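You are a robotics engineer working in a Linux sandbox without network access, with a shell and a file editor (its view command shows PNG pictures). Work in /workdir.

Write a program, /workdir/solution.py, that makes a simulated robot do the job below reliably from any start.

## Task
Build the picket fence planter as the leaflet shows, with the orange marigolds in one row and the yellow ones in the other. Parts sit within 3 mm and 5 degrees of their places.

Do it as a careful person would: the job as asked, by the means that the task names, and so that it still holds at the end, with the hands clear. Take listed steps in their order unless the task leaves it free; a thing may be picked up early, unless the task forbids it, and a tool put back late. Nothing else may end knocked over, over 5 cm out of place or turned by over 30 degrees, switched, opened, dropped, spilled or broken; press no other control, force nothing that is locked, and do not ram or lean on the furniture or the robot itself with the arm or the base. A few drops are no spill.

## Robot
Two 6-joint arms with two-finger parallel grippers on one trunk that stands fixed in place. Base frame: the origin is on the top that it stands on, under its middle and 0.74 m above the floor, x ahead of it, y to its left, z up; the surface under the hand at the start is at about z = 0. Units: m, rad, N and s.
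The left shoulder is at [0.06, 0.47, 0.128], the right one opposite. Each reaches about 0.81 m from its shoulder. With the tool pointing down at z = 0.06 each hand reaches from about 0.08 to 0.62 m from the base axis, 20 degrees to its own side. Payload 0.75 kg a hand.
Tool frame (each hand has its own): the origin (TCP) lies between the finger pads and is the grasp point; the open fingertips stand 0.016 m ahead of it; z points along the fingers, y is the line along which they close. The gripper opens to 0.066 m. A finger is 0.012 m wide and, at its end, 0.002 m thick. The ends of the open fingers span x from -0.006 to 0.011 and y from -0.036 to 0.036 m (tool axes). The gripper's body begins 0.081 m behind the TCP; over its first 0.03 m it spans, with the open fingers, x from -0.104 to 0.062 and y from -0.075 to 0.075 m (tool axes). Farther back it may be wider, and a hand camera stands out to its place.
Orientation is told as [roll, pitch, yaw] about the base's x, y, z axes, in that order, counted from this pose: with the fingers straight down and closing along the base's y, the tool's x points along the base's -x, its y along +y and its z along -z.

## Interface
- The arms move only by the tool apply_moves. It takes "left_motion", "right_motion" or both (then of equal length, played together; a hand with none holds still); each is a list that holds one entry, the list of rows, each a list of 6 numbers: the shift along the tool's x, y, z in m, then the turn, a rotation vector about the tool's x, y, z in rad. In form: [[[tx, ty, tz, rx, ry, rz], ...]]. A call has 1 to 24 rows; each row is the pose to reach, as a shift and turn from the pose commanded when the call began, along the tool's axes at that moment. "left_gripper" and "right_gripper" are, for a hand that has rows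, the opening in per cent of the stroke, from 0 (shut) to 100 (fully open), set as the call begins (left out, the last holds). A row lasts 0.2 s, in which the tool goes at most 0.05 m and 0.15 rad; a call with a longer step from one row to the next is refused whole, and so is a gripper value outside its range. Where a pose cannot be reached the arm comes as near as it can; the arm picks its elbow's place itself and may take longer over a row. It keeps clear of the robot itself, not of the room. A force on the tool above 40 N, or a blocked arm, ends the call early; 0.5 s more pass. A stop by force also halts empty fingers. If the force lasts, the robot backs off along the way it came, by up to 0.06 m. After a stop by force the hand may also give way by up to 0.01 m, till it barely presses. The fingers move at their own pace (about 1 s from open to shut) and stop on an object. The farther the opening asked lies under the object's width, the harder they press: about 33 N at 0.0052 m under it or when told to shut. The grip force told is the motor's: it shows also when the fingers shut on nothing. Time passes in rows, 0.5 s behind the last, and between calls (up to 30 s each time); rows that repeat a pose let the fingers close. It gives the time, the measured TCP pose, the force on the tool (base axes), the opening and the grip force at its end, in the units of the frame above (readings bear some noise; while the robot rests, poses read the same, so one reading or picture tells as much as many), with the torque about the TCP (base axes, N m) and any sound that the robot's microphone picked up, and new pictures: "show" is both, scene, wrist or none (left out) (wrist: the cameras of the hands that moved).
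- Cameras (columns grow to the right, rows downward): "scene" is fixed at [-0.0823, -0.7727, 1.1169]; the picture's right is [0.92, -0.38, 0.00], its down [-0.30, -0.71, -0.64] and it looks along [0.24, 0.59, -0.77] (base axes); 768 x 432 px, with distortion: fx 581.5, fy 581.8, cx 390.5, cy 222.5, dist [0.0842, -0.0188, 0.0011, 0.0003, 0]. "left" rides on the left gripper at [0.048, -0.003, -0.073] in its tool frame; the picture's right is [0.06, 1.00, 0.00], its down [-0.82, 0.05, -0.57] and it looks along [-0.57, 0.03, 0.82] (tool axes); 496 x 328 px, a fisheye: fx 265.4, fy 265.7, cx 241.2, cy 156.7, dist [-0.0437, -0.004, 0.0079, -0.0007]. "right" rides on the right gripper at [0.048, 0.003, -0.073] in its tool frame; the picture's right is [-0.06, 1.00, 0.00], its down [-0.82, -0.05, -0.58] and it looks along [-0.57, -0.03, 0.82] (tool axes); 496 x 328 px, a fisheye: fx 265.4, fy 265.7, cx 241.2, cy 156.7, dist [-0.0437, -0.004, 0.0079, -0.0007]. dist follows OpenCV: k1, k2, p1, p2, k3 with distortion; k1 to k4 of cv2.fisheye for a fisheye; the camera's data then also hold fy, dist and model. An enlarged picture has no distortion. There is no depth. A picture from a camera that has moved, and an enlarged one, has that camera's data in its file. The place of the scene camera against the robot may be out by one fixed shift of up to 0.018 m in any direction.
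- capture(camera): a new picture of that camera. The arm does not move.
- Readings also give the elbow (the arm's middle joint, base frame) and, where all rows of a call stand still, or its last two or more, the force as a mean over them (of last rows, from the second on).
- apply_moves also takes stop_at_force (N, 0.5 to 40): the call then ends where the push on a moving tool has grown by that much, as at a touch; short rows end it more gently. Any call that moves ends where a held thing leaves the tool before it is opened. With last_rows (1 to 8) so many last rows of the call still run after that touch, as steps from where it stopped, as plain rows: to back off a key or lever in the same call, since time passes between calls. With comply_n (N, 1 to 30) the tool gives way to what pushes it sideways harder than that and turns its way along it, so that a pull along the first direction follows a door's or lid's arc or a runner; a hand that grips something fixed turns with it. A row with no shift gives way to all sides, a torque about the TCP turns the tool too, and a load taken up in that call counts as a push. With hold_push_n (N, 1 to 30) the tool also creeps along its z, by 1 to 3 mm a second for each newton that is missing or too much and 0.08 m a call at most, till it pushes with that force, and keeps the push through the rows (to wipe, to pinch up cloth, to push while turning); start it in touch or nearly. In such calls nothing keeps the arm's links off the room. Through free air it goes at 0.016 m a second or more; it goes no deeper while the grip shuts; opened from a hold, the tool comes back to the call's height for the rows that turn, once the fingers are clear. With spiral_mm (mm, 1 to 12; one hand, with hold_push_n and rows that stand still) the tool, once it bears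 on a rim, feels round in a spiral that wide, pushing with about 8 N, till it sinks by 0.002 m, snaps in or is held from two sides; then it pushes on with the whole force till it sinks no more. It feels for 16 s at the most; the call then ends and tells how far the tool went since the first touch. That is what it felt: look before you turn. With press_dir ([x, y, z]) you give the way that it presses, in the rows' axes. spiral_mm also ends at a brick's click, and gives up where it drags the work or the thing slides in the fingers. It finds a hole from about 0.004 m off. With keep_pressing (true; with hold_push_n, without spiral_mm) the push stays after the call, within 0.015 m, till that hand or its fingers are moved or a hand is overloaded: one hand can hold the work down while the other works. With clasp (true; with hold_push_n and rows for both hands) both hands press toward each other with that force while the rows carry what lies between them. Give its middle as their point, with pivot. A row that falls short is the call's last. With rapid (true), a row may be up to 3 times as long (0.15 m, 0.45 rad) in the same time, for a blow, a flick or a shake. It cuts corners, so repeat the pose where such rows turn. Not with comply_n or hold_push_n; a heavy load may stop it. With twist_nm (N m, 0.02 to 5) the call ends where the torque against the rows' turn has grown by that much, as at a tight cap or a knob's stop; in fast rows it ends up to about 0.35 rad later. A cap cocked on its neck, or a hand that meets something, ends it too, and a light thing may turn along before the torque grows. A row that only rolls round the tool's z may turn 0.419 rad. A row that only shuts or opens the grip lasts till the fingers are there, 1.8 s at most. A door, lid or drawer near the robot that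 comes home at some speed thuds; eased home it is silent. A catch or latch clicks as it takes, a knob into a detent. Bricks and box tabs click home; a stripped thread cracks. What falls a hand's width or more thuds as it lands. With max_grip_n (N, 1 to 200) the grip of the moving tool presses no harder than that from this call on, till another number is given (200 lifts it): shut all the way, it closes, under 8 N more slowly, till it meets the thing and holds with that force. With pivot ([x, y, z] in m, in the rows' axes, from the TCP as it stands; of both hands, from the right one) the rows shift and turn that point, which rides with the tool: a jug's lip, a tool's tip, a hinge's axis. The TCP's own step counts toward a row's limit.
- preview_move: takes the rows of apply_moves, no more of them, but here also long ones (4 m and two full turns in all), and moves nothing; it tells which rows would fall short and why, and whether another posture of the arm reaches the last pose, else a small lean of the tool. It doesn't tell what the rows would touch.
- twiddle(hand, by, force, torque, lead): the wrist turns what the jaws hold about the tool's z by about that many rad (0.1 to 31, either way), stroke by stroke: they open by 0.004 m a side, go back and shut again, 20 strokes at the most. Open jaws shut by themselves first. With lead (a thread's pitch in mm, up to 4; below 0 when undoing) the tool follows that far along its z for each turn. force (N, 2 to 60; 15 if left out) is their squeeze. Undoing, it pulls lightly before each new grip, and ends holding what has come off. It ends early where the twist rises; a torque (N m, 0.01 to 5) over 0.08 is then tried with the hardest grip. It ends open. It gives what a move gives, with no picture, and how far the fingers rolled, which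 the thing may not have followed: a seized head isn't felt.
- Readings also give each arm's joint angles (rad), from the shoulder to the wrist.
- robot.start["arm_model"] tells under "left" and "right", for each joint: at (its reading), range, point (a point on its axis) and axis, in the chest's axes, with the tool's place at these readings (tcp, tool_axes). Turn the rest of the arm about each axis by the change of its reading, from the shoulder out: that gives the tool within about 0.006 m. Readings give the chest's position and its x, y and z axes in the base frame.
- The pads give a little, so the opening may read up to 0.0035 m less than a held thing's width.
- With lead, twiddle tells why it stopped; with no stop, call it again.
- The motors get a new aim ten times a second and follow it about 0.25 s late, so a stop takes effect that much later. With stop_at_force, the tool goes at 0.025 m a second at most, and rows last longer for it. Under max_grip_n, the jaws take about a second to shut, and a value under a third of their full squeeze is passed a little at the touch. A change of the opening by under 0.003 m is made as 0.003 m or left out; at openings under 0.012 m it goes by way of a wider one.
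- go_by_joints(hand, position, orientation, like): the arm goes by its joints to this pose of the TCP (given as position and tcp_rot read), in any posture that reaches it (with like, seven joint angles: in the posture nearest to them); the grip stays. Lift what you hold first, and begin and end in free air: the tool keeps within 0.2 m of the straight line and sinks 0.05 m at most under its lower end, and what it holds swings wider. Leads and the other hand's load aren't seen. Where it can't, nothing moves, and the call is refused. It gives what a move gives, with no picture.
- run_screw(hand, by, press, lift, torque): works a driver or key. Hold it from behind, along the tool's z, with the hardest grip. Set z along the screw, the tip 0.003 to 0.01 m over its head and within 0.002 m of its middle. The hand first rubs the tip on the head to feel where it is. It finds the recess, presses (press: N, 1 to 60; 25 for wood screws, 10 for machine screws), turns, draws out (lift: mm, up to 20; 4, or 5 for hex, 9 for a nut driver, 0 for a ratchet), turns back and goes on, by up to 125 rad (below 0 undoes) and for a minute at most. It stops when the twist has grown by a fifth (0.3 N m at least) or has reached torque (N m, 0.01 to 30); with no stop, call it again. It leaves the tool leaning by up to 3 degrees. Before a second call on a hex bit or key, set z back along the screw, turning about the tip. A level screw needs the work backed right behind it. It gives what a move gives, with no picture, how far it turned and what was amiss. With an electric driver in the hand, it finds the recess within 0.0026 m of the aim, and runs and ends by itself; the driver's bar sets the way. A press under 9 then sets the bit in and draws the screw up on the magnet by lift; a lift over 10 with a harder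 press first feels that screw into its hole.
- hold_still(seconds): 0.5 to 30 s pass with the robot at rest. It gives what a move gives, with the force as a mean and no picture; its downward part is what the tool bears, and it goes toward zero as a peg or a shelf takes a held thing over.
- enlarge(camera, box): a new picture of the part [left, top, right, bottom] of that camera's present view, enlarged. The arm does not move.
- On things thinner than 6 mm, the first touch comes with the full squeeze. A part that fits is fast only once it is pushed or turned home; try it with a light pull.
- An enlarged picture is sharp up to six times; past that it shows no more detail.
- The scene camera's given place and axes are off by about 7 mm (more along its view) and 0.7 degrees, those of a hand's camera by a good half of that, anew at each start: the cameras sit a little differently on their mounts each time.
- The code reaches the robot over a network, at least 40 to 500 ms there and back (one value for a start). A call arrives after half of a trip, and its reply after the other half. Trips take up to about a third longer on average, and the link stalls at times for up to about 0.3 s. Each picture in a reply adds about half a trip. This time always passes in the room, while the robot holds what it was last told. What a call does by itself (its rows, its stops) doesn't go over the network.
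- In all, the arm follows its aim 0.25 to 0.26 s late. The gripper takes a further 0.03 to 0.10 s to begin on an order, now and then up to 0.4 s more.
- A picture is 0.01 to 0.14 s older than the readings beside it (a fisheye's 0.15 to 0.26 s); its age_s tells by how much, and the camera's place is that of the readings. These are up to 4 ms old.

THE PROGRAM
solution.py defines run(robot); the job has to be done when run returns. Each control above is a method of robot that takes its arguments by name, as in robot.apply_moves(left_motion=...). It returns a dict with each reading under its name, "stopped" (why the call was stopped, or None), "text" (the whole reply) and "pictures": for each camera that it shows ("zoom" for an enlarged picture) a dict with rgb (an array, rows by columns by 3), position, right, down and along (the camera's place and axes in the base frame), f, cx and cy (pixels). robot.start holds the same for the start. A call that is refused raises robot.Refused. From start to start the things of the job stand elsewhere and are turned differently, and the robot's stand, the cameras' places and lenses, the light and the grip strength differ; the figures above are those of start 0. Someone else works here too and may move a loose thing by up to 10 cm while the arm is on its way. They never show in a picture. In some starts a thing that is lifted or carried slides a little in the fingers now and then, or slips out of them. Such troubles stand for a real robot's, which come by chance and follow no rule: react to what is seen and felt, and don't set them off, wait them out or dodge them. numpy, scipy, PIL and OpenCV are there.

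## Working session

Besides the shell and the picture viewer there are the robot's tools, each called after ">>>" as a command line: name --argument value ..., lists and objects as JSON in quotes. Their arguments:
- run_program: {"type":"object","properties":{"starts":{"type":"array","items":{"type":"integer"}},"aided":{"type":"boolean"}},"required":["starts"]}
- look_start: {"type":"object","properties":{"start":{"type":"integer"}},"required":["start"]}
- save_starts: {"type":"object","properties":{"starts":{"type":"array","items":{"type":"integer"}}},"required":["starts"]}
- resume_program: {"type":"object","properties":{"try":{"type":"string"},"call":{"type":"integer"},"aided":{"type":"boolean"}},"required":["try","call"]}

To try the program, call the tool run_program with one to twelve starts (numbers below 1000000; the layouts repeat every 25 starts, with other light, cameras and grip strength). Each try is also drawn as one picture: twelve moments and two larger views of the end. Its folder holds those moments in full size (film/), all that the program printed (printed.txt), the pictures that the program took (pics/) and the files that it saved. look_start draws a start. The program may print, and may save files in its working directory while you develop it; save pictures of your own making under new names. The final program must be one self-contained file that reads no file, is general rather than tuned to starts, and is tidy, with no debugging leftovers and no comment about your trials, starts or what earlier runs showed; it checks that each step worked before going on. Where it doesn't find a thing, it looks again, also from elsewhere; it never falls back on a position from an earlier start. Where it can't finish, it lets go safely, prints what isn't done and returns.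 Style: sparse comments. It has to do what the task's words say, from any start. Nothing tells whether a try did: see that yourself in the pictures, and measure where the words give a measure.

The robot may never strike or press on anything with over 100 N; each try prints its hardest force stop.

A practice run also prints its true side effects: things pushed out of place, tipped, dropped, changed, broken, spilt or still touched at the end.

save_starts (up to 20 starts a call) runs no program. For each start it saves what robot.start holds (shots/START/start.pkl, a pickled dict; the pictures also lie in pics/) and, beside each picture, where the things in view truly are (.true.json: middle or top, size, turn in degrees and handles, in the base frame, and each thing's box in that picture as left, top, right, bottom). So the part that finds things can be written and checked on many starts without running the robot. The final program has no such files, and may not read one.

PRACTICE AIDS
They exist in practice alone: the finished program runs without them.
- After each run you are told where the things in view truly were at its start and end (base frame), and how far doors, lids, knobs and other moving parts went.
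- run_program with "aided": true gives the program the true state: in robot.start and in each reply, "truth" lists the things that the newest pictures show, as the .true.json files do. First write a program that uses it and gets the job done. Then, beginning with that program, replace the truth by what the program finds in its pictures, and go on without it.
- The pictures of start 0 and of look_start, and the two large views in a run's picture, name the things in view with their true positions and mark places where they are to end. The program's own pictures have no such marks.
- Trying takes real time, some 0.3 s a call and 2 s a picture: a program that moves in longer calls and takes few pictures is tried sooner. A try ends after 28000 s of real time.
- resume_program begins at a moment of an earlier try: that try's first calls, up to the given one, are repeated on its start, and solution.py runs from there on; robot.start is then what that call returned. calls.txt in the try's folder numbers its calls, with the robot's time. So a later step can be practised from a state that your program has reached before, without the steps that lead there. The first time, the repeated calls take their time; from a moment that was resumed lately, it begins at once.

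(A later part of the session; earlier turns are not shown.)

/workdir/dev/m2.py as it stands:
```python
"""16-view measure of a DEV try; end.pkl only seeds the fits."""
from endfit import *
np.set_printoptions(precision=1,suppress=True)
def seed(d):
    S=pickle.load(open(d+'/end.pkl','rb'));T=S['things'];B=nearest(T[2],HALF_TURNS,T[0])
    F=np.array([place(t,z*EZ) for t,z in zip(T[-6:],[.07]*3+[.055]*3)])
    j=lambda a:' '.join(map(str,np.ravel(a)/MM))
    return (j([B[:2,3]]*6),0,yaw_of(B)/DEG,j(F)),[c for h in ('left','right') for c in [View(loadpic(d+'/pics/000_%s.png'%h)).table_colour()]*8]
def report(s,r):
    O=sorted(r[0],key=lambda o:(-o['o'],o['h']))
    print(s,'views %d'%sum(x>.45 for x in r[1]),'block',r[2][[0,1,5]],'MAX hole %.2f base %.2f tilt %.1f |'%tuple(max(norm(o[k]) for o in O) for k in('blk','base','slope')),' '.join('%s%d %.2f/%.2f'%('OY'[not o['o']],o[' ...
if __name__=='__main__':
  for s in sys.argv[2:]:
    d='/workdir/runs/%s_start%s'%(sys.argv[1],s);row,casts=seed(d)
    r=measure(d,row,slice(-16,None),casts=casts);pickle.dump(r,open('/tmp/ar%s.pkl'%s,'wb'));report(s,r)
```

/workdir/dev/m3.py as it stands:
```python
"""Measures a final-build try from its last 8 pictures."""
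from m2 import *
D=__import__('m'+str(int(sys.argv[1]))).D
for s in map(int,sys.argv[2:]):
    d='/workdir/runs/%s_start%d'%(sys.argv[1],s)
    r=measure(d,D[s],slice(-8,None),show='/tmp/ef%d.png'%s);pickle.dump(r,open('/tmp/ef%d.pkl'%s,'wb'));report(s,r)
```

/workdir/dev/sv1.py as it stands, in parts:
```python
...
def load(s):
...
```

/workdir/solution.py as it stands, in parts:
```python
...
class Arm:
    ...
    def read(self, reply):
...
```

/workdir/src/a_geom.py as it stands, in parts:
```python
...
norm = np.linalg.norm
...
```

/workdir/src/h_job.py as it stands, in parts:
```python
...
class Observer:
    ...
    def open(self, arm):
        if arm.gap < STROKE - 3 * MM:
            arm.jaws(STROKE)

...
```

```bash
cd /workdir/dev; export OMP_NUM_THREADS=1 OPENBLAS_NUM_THREADS=1; (python m3.py 058 272 273 274 > /tmp/a1.txt & python m3.py 058 275 276 277 > /tmp/a2.txt & python m3.py 058 278 279 280 > /tmp/a3.txt & python m3.py 058 281 282 283 > /tmp/a4.txt & wait); cat /tmp/a[1-4].txt
```

```text
272 views 8 block [-0.5 -0.2 11.5] MAX hole 2.42 base 2.39 tilt 3.3 | O3 1.48/0.89 O4 1.67/1.75 O5 1.72/1.82 Y0 2.06/2.39 Y1 2.42/2.12 Y2 1.79/2.17
273 views 8 block [0.6 0.7 0. ] MAX hole 2.51 base 2.49 tilt 3.9 | O3 1.85/2.10 O4 2.51/2.46 O5 1.52/2.49 Y0 2.00/1.09 Y1 2.25/1.34 Y2 2.17/1.20
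274 views 8 block [-0.9 -0.6 -2.1] MAX hole 2.48 base 2.20 tilt 4.3 | O3 1.53/1.22 O4 2.22/1.32 O5 2.48/1.31 Y0 1.96/0.81 Y1 1.80/2.20 Y2 1.99/0.95
275 views 8 block [ 1.  -0.7 -1.9] MAX hole 2.27 base 2.43 tilt 3.5 | O3 2.27/1.19 O4 2.17/2.33 O5 2.10/2.43 Y0 2.16/1.02 Y1 1.93/0.81 Y2 2.27/2.23
276 views 8 block [1.  0.2 3.2] MAX hole 2.63 base 2.16 tilt 3.1 | O3 2.48/1.71 O4 2.63/1.76 O5 2.50/2.16 Y0 2.03/1.31 Y1 1.49/1.22 Y2 2.34/1.81
277 views 8 block [ 0.3 -0.4 -2.1] MAX hole 3.11 base 2.82 tilt 3.0 | O3 2.43/2.82 O4 2.19/2.30 O5 2.92/2.76 Y0 3.11/2.46 Y1 2.20/1.65 Y2 2.06/1.70
278 views 8 block [ 0.6 -0.3 14. ] MAX hole 2.25 base 1.99 tilt 3.2 | O0 2.07/1.41 O1 1.68/1.33 O2 2.00/1.39 Y3 2.06/0.78 Y4 2.25/1.29 Y5 2.04/1.99
279 views 8 block [ 0.9 -0.4 -1.4] MAX hole 2.36 base 2.60 tilt 3.8 | O3 1.96/2.59 O4 2.24/2.08 O5 1.59/2.60 Y0 1.85/2.05 Y1 1.77/0.73 Y2 2.36/1.46
280 views 8 block [-0.8 -0.8 -2.3] MAX hole 2.12 base 2.28 tilt 3.1 | O3 1.52/1.64 O4 1.71/2.19 O5 2.12/2.28 Y0 1.93/1.16 Y1 2.12/1.05 Y2 1.82/0.83
281 views 8 block [-1.  -0.4  5.4] MAX hole 2.30 base 2.59 tilt 3.8 | O0 2.03/1.80 O1 1.74/1.98 O2 1.69/1.55 Y3 2.25/2.59 Y4 2.30/1.32 Y5 2.15/1.63
282 views 8 block [-0.8  0.6 -3.9] MAX hole 2.43 base 2.30 tilt 3.9 | O0 2.43/1.93 O1 2.39/1.55 O2 1.46/1.71 Y3 2.27/1.10 Y4 1.96/1.05 Y5 2.26/2.30
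283 views 8 block [-0.6 -0.6  1. ] MAX hole 2.88 base 2.22 tilt 3.0 | O3 2.88/2.05 O4 2.23/1.42 O5 1.66/0.90 Y0 1.70/2.08 Y1 1.61/2.14 Y2 1.99/2.22
```

View /workdir/runs/058_start277/film.png

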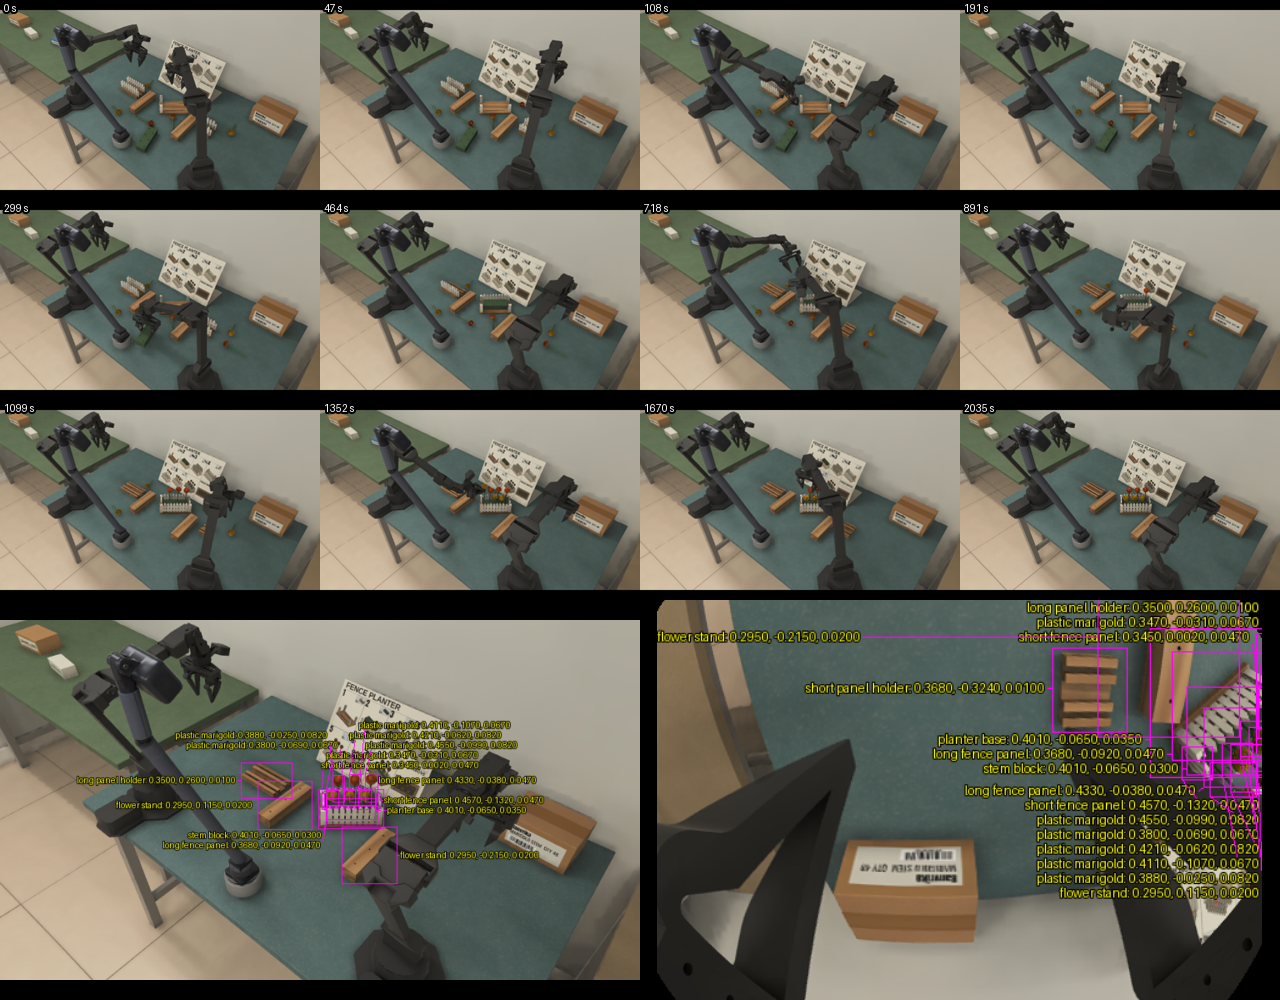

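```bash
cd /workdir/dev; python - <<'E'
import pickle,numpy as np
np.set_printoptions(precision=2,suppress=True)
for s in (277,283):
    r=pickle.load(open('/tmp/ef%d.pkl'%s,'rb'))
    print(s,'shares',np.round(r[1],2),'block',r[2][[0,1,5]])
    for o in sorted(r[0],key=lambda o:-o['o']):
        print('   ','OY'[not o['o']],o['h'],'blk',o['blk'],'%.2f'%np.linalg.norm(o['blk']),'base',o['base'],'%.2f'%np.linalg.norm(o['base']),'slope',o['slope'],'piv',o['piv'],'truth',o['truth'],'%.2f'%o['share'])
E
cd ..; grep -n "left the tool" -B3 -A3 runs/058_start273/calls.txt | cut -c1-220 | head -30; ls runs/058_start273 runs/058_start273/film; cat runs/058_start2*/printed.txt | sort | uniq -c
```

```text
277 shares [0.57 0.68 0.7  0.69 0.62 0.59 0.73 0.54] block [ 0.32 -0.42 -2.1 ]
    O 3 blk [ 2.09 -1.25] 2.43 base [ 2.35 -1.55] 2.82 slope [ 1.28 -0.93] piv [ 0.91 -0.41] truth [ 1.62 -2.16] 0.61
    O 4 blk [1.96 0.99] 2.19 base [2.23 0.58] 2.30 slope [1.03 0.08] piv [1.01 0.9 ] truth [1.81 0.1 ] 0.60
    O 5 blk [1.89 2.23] 2.92 base [2.17 1.71] 2.76 slope [1.61 1.55] piv [0.42 0.81] truth [1.37 1.59] 0.63
    Y 0 blk [-1.98  2.4 ] 3.11 base [-1.63  1.84] 2.46 slope [-2.36  1.68] piv [-0.47  1.31] truth [-1.87  1.86] 0.69
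    Y 1 blk [-1.75  1.33] 2.20 base [-1.41  0.87] 1.65 slope [-2.59  0.42] piv [-0.09  1.05] truth [-2.19  1.  ] 0.61
    Y 2 blk [-0.26  2.04] 2.06 base [0.09 1.69] 1.70 slope [-0.38  2.93] piv [-0.03  0.14] truth [-1.23  1.68] 0.63
283 shares [0.78 0.8  0.79 0.87 0.66 0.8  0.65 0.78] block [-0.63 -0.56  0.96]
    O 4 blk [1.68 1.46] 2.23 base [1.1 0.9] 1.42 slope [0.93 0.76] piv [0.87 0.78] truth [1.19 1.25] 0.69
    O 5 blk [1.12 1.23] 1.66 base [0.54 0.72] 0.90 slope [0.83 0.75] piv [0.39 0.55] truth [1.28 0.77] 0.69
    O 3 blk [2.29 1.75] 2.88 base [1.71 1.14] 2.05 slope [1.73 0.94] piv [0.74 0.9 ] truth [1.54 0.83] 0.75
    Y 1 blk [-1.52  0.53] 1.61 base [-2.14 -0.01] 2.14 slope [-2.71 -0.59] piv [0.24 0.91] truth [-2.16 -0.16] 0.72
    Y 0 blk [ 0.62 -1.58] 1.70 base [ 0.01 -2.08] 2.08 slope [ 0.8  -2.86] piv [0.12 0.27] truth [-0.31 -2.02] 0.70
    Y 2 blk [-1.47  1.34] 1.99 base [-2.09  0.75] 2.22 slope [-2.71  0.72] piv [0.3  0.88] truth [-2.25  0.33] 0.71
runs/058_start273:
calls.txt
film
film.png
pics
printed.txt
solution.py

runs/058_start273/film:
00_0s.png
01_55s.png
02_118s.png
03_206s.png
04_323s.png
05_517s.png
06_787s.png
07_980s.png
08_1212s.png
09_1491s.png
10_1839s.png
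11_2180s.png
      1 Setback: the left arm stopped: stopped in row 2 (left hand): the held thing left the tool; the commanded pose is now the measured one
      3 Setback: the orange marigold is not where it was
      2 Setback: the stem block is not where it was
      1 Setback: the yellow marigold is not where it was
```

```bash
cd /workdir; head -3 runs/058_start273/calls.txt | cut -c1-200; grep -n -i "stop" runs/058_start273/calls.txt | cut -c1-200 | head; python - <<'E'
import glob,os
from PIL import Image,ImageDraw
W=Image.new('RGB',(4*400,3*300))
for i,s in enumerate(range(272,284)):
    f=sorted(glob.glob('runs/058_start%d/pics/*_zoom.png'%s),key=lambda f:int(os.path.basename(f).split('_')[0]))[-1]
    im=Image.open(f).convert('RGB');im.thumbnail((400,300));ImageDraw.Draw(im).text((4,4),str(s),fill=(255,255,0));W.paste(im,(i%4*400,i//4*300))
W.save('pics/end58.png')
E
cmp solution.py runs/058_start283/solution.py && echo "solution.py is the tested file"; grep -n "open(\|pickle\|truth\|import " solution.py; grep -n "#" solution.py
```

```text
1 2.5 s apply_moves
2 5.9 s apply_moves
3 6.2 s enlarge
solution.py is the tested file
2:import itertools
3:from collections import namedtuple
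4:from functools import cache, cached_property
6:import cv2
7:import numpy as np
8:from scipy import ndimage
9:from scipy.spatial import ConvexHull
10:from scipy.spatial.transform import Rotation
1595:    def open(self, arm):
1601:        self.open(arm)
1724:                self.open(arm)
1964:        self.open(arm)
24:# ---------------------------------------------------------------- geometry
166:# ---------------------------------------------------------------- shapes
264:# ---------------------------------------------------------------- pictures
438:# ---------------------------------------------------------------- the kit and the hands
630:# ---------------------------------------------------------------- arms
808:# ---------------------------------------------------------------- what is where
1169:# ---------------------------------------------------------------- free space
1298:# ---------------------------------------------------------------- choosing grips
1563:# ---------------------------------------------------------------- the job
```

View /workdir/runs/058_start273/film.png

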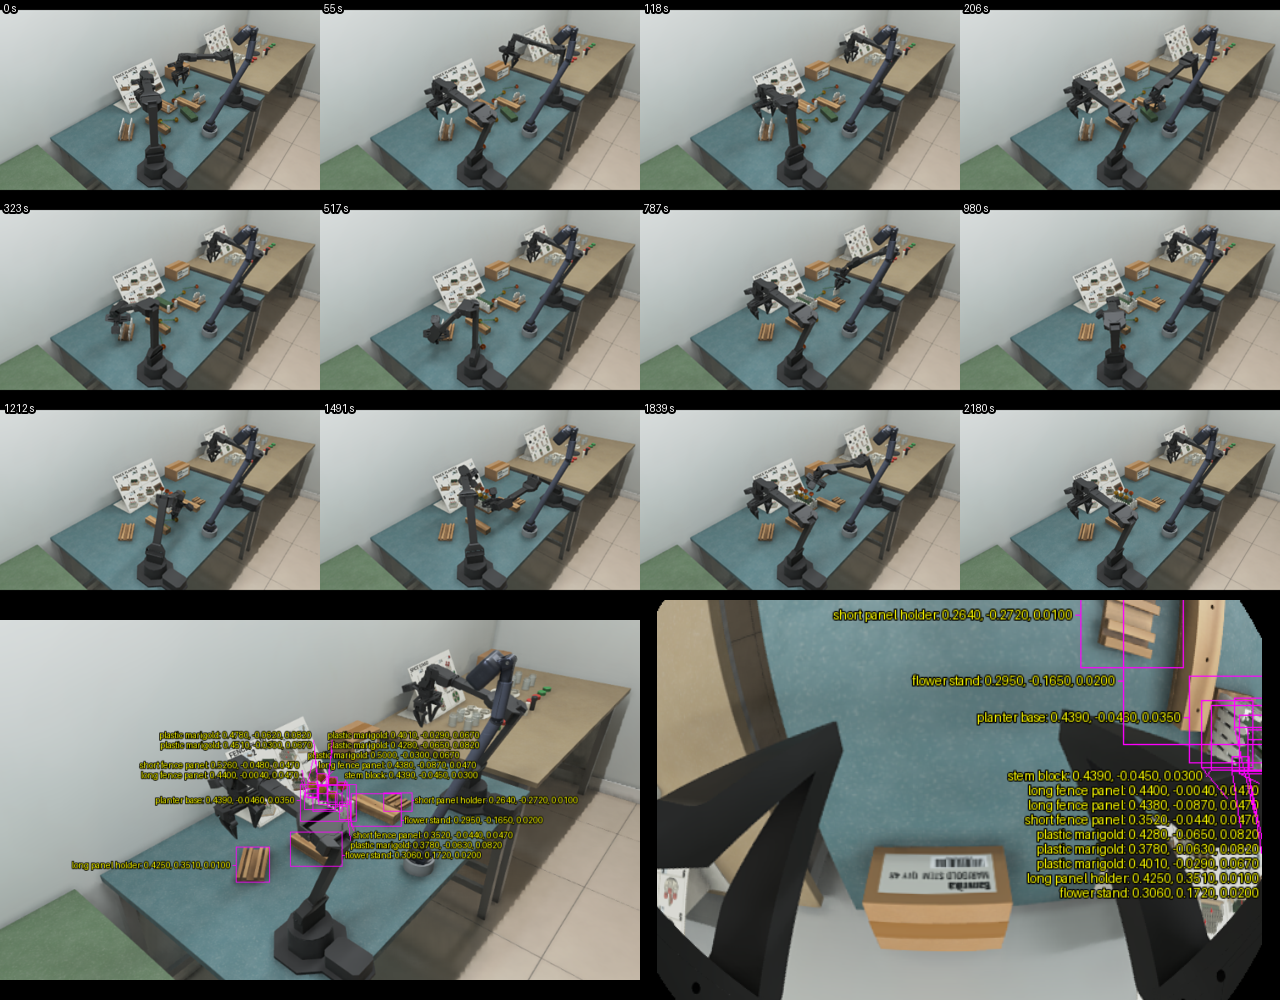

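View /workdir/pics/end58.png

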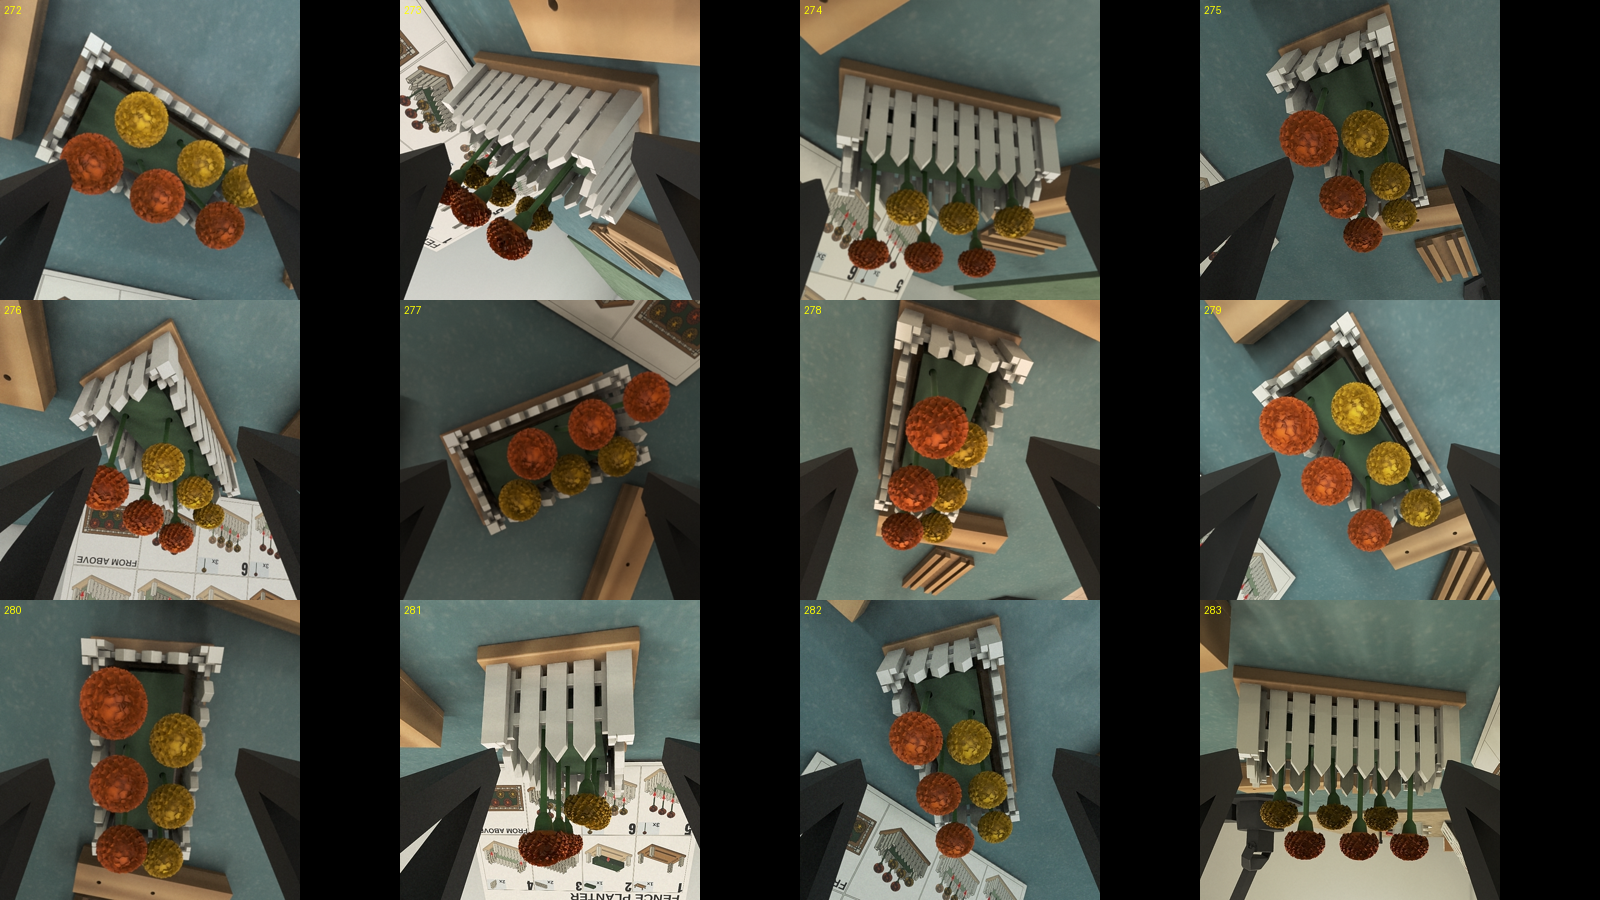

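```bash
cd /workdir; cmp solution.py runs/058_start283/solution.py && cmp solution.py runs/057_start260/solution.py && python -c "import ast;ast.parse(open('solution.py').read());print('tested file, parses')"
```

```text
tested file, parses
```

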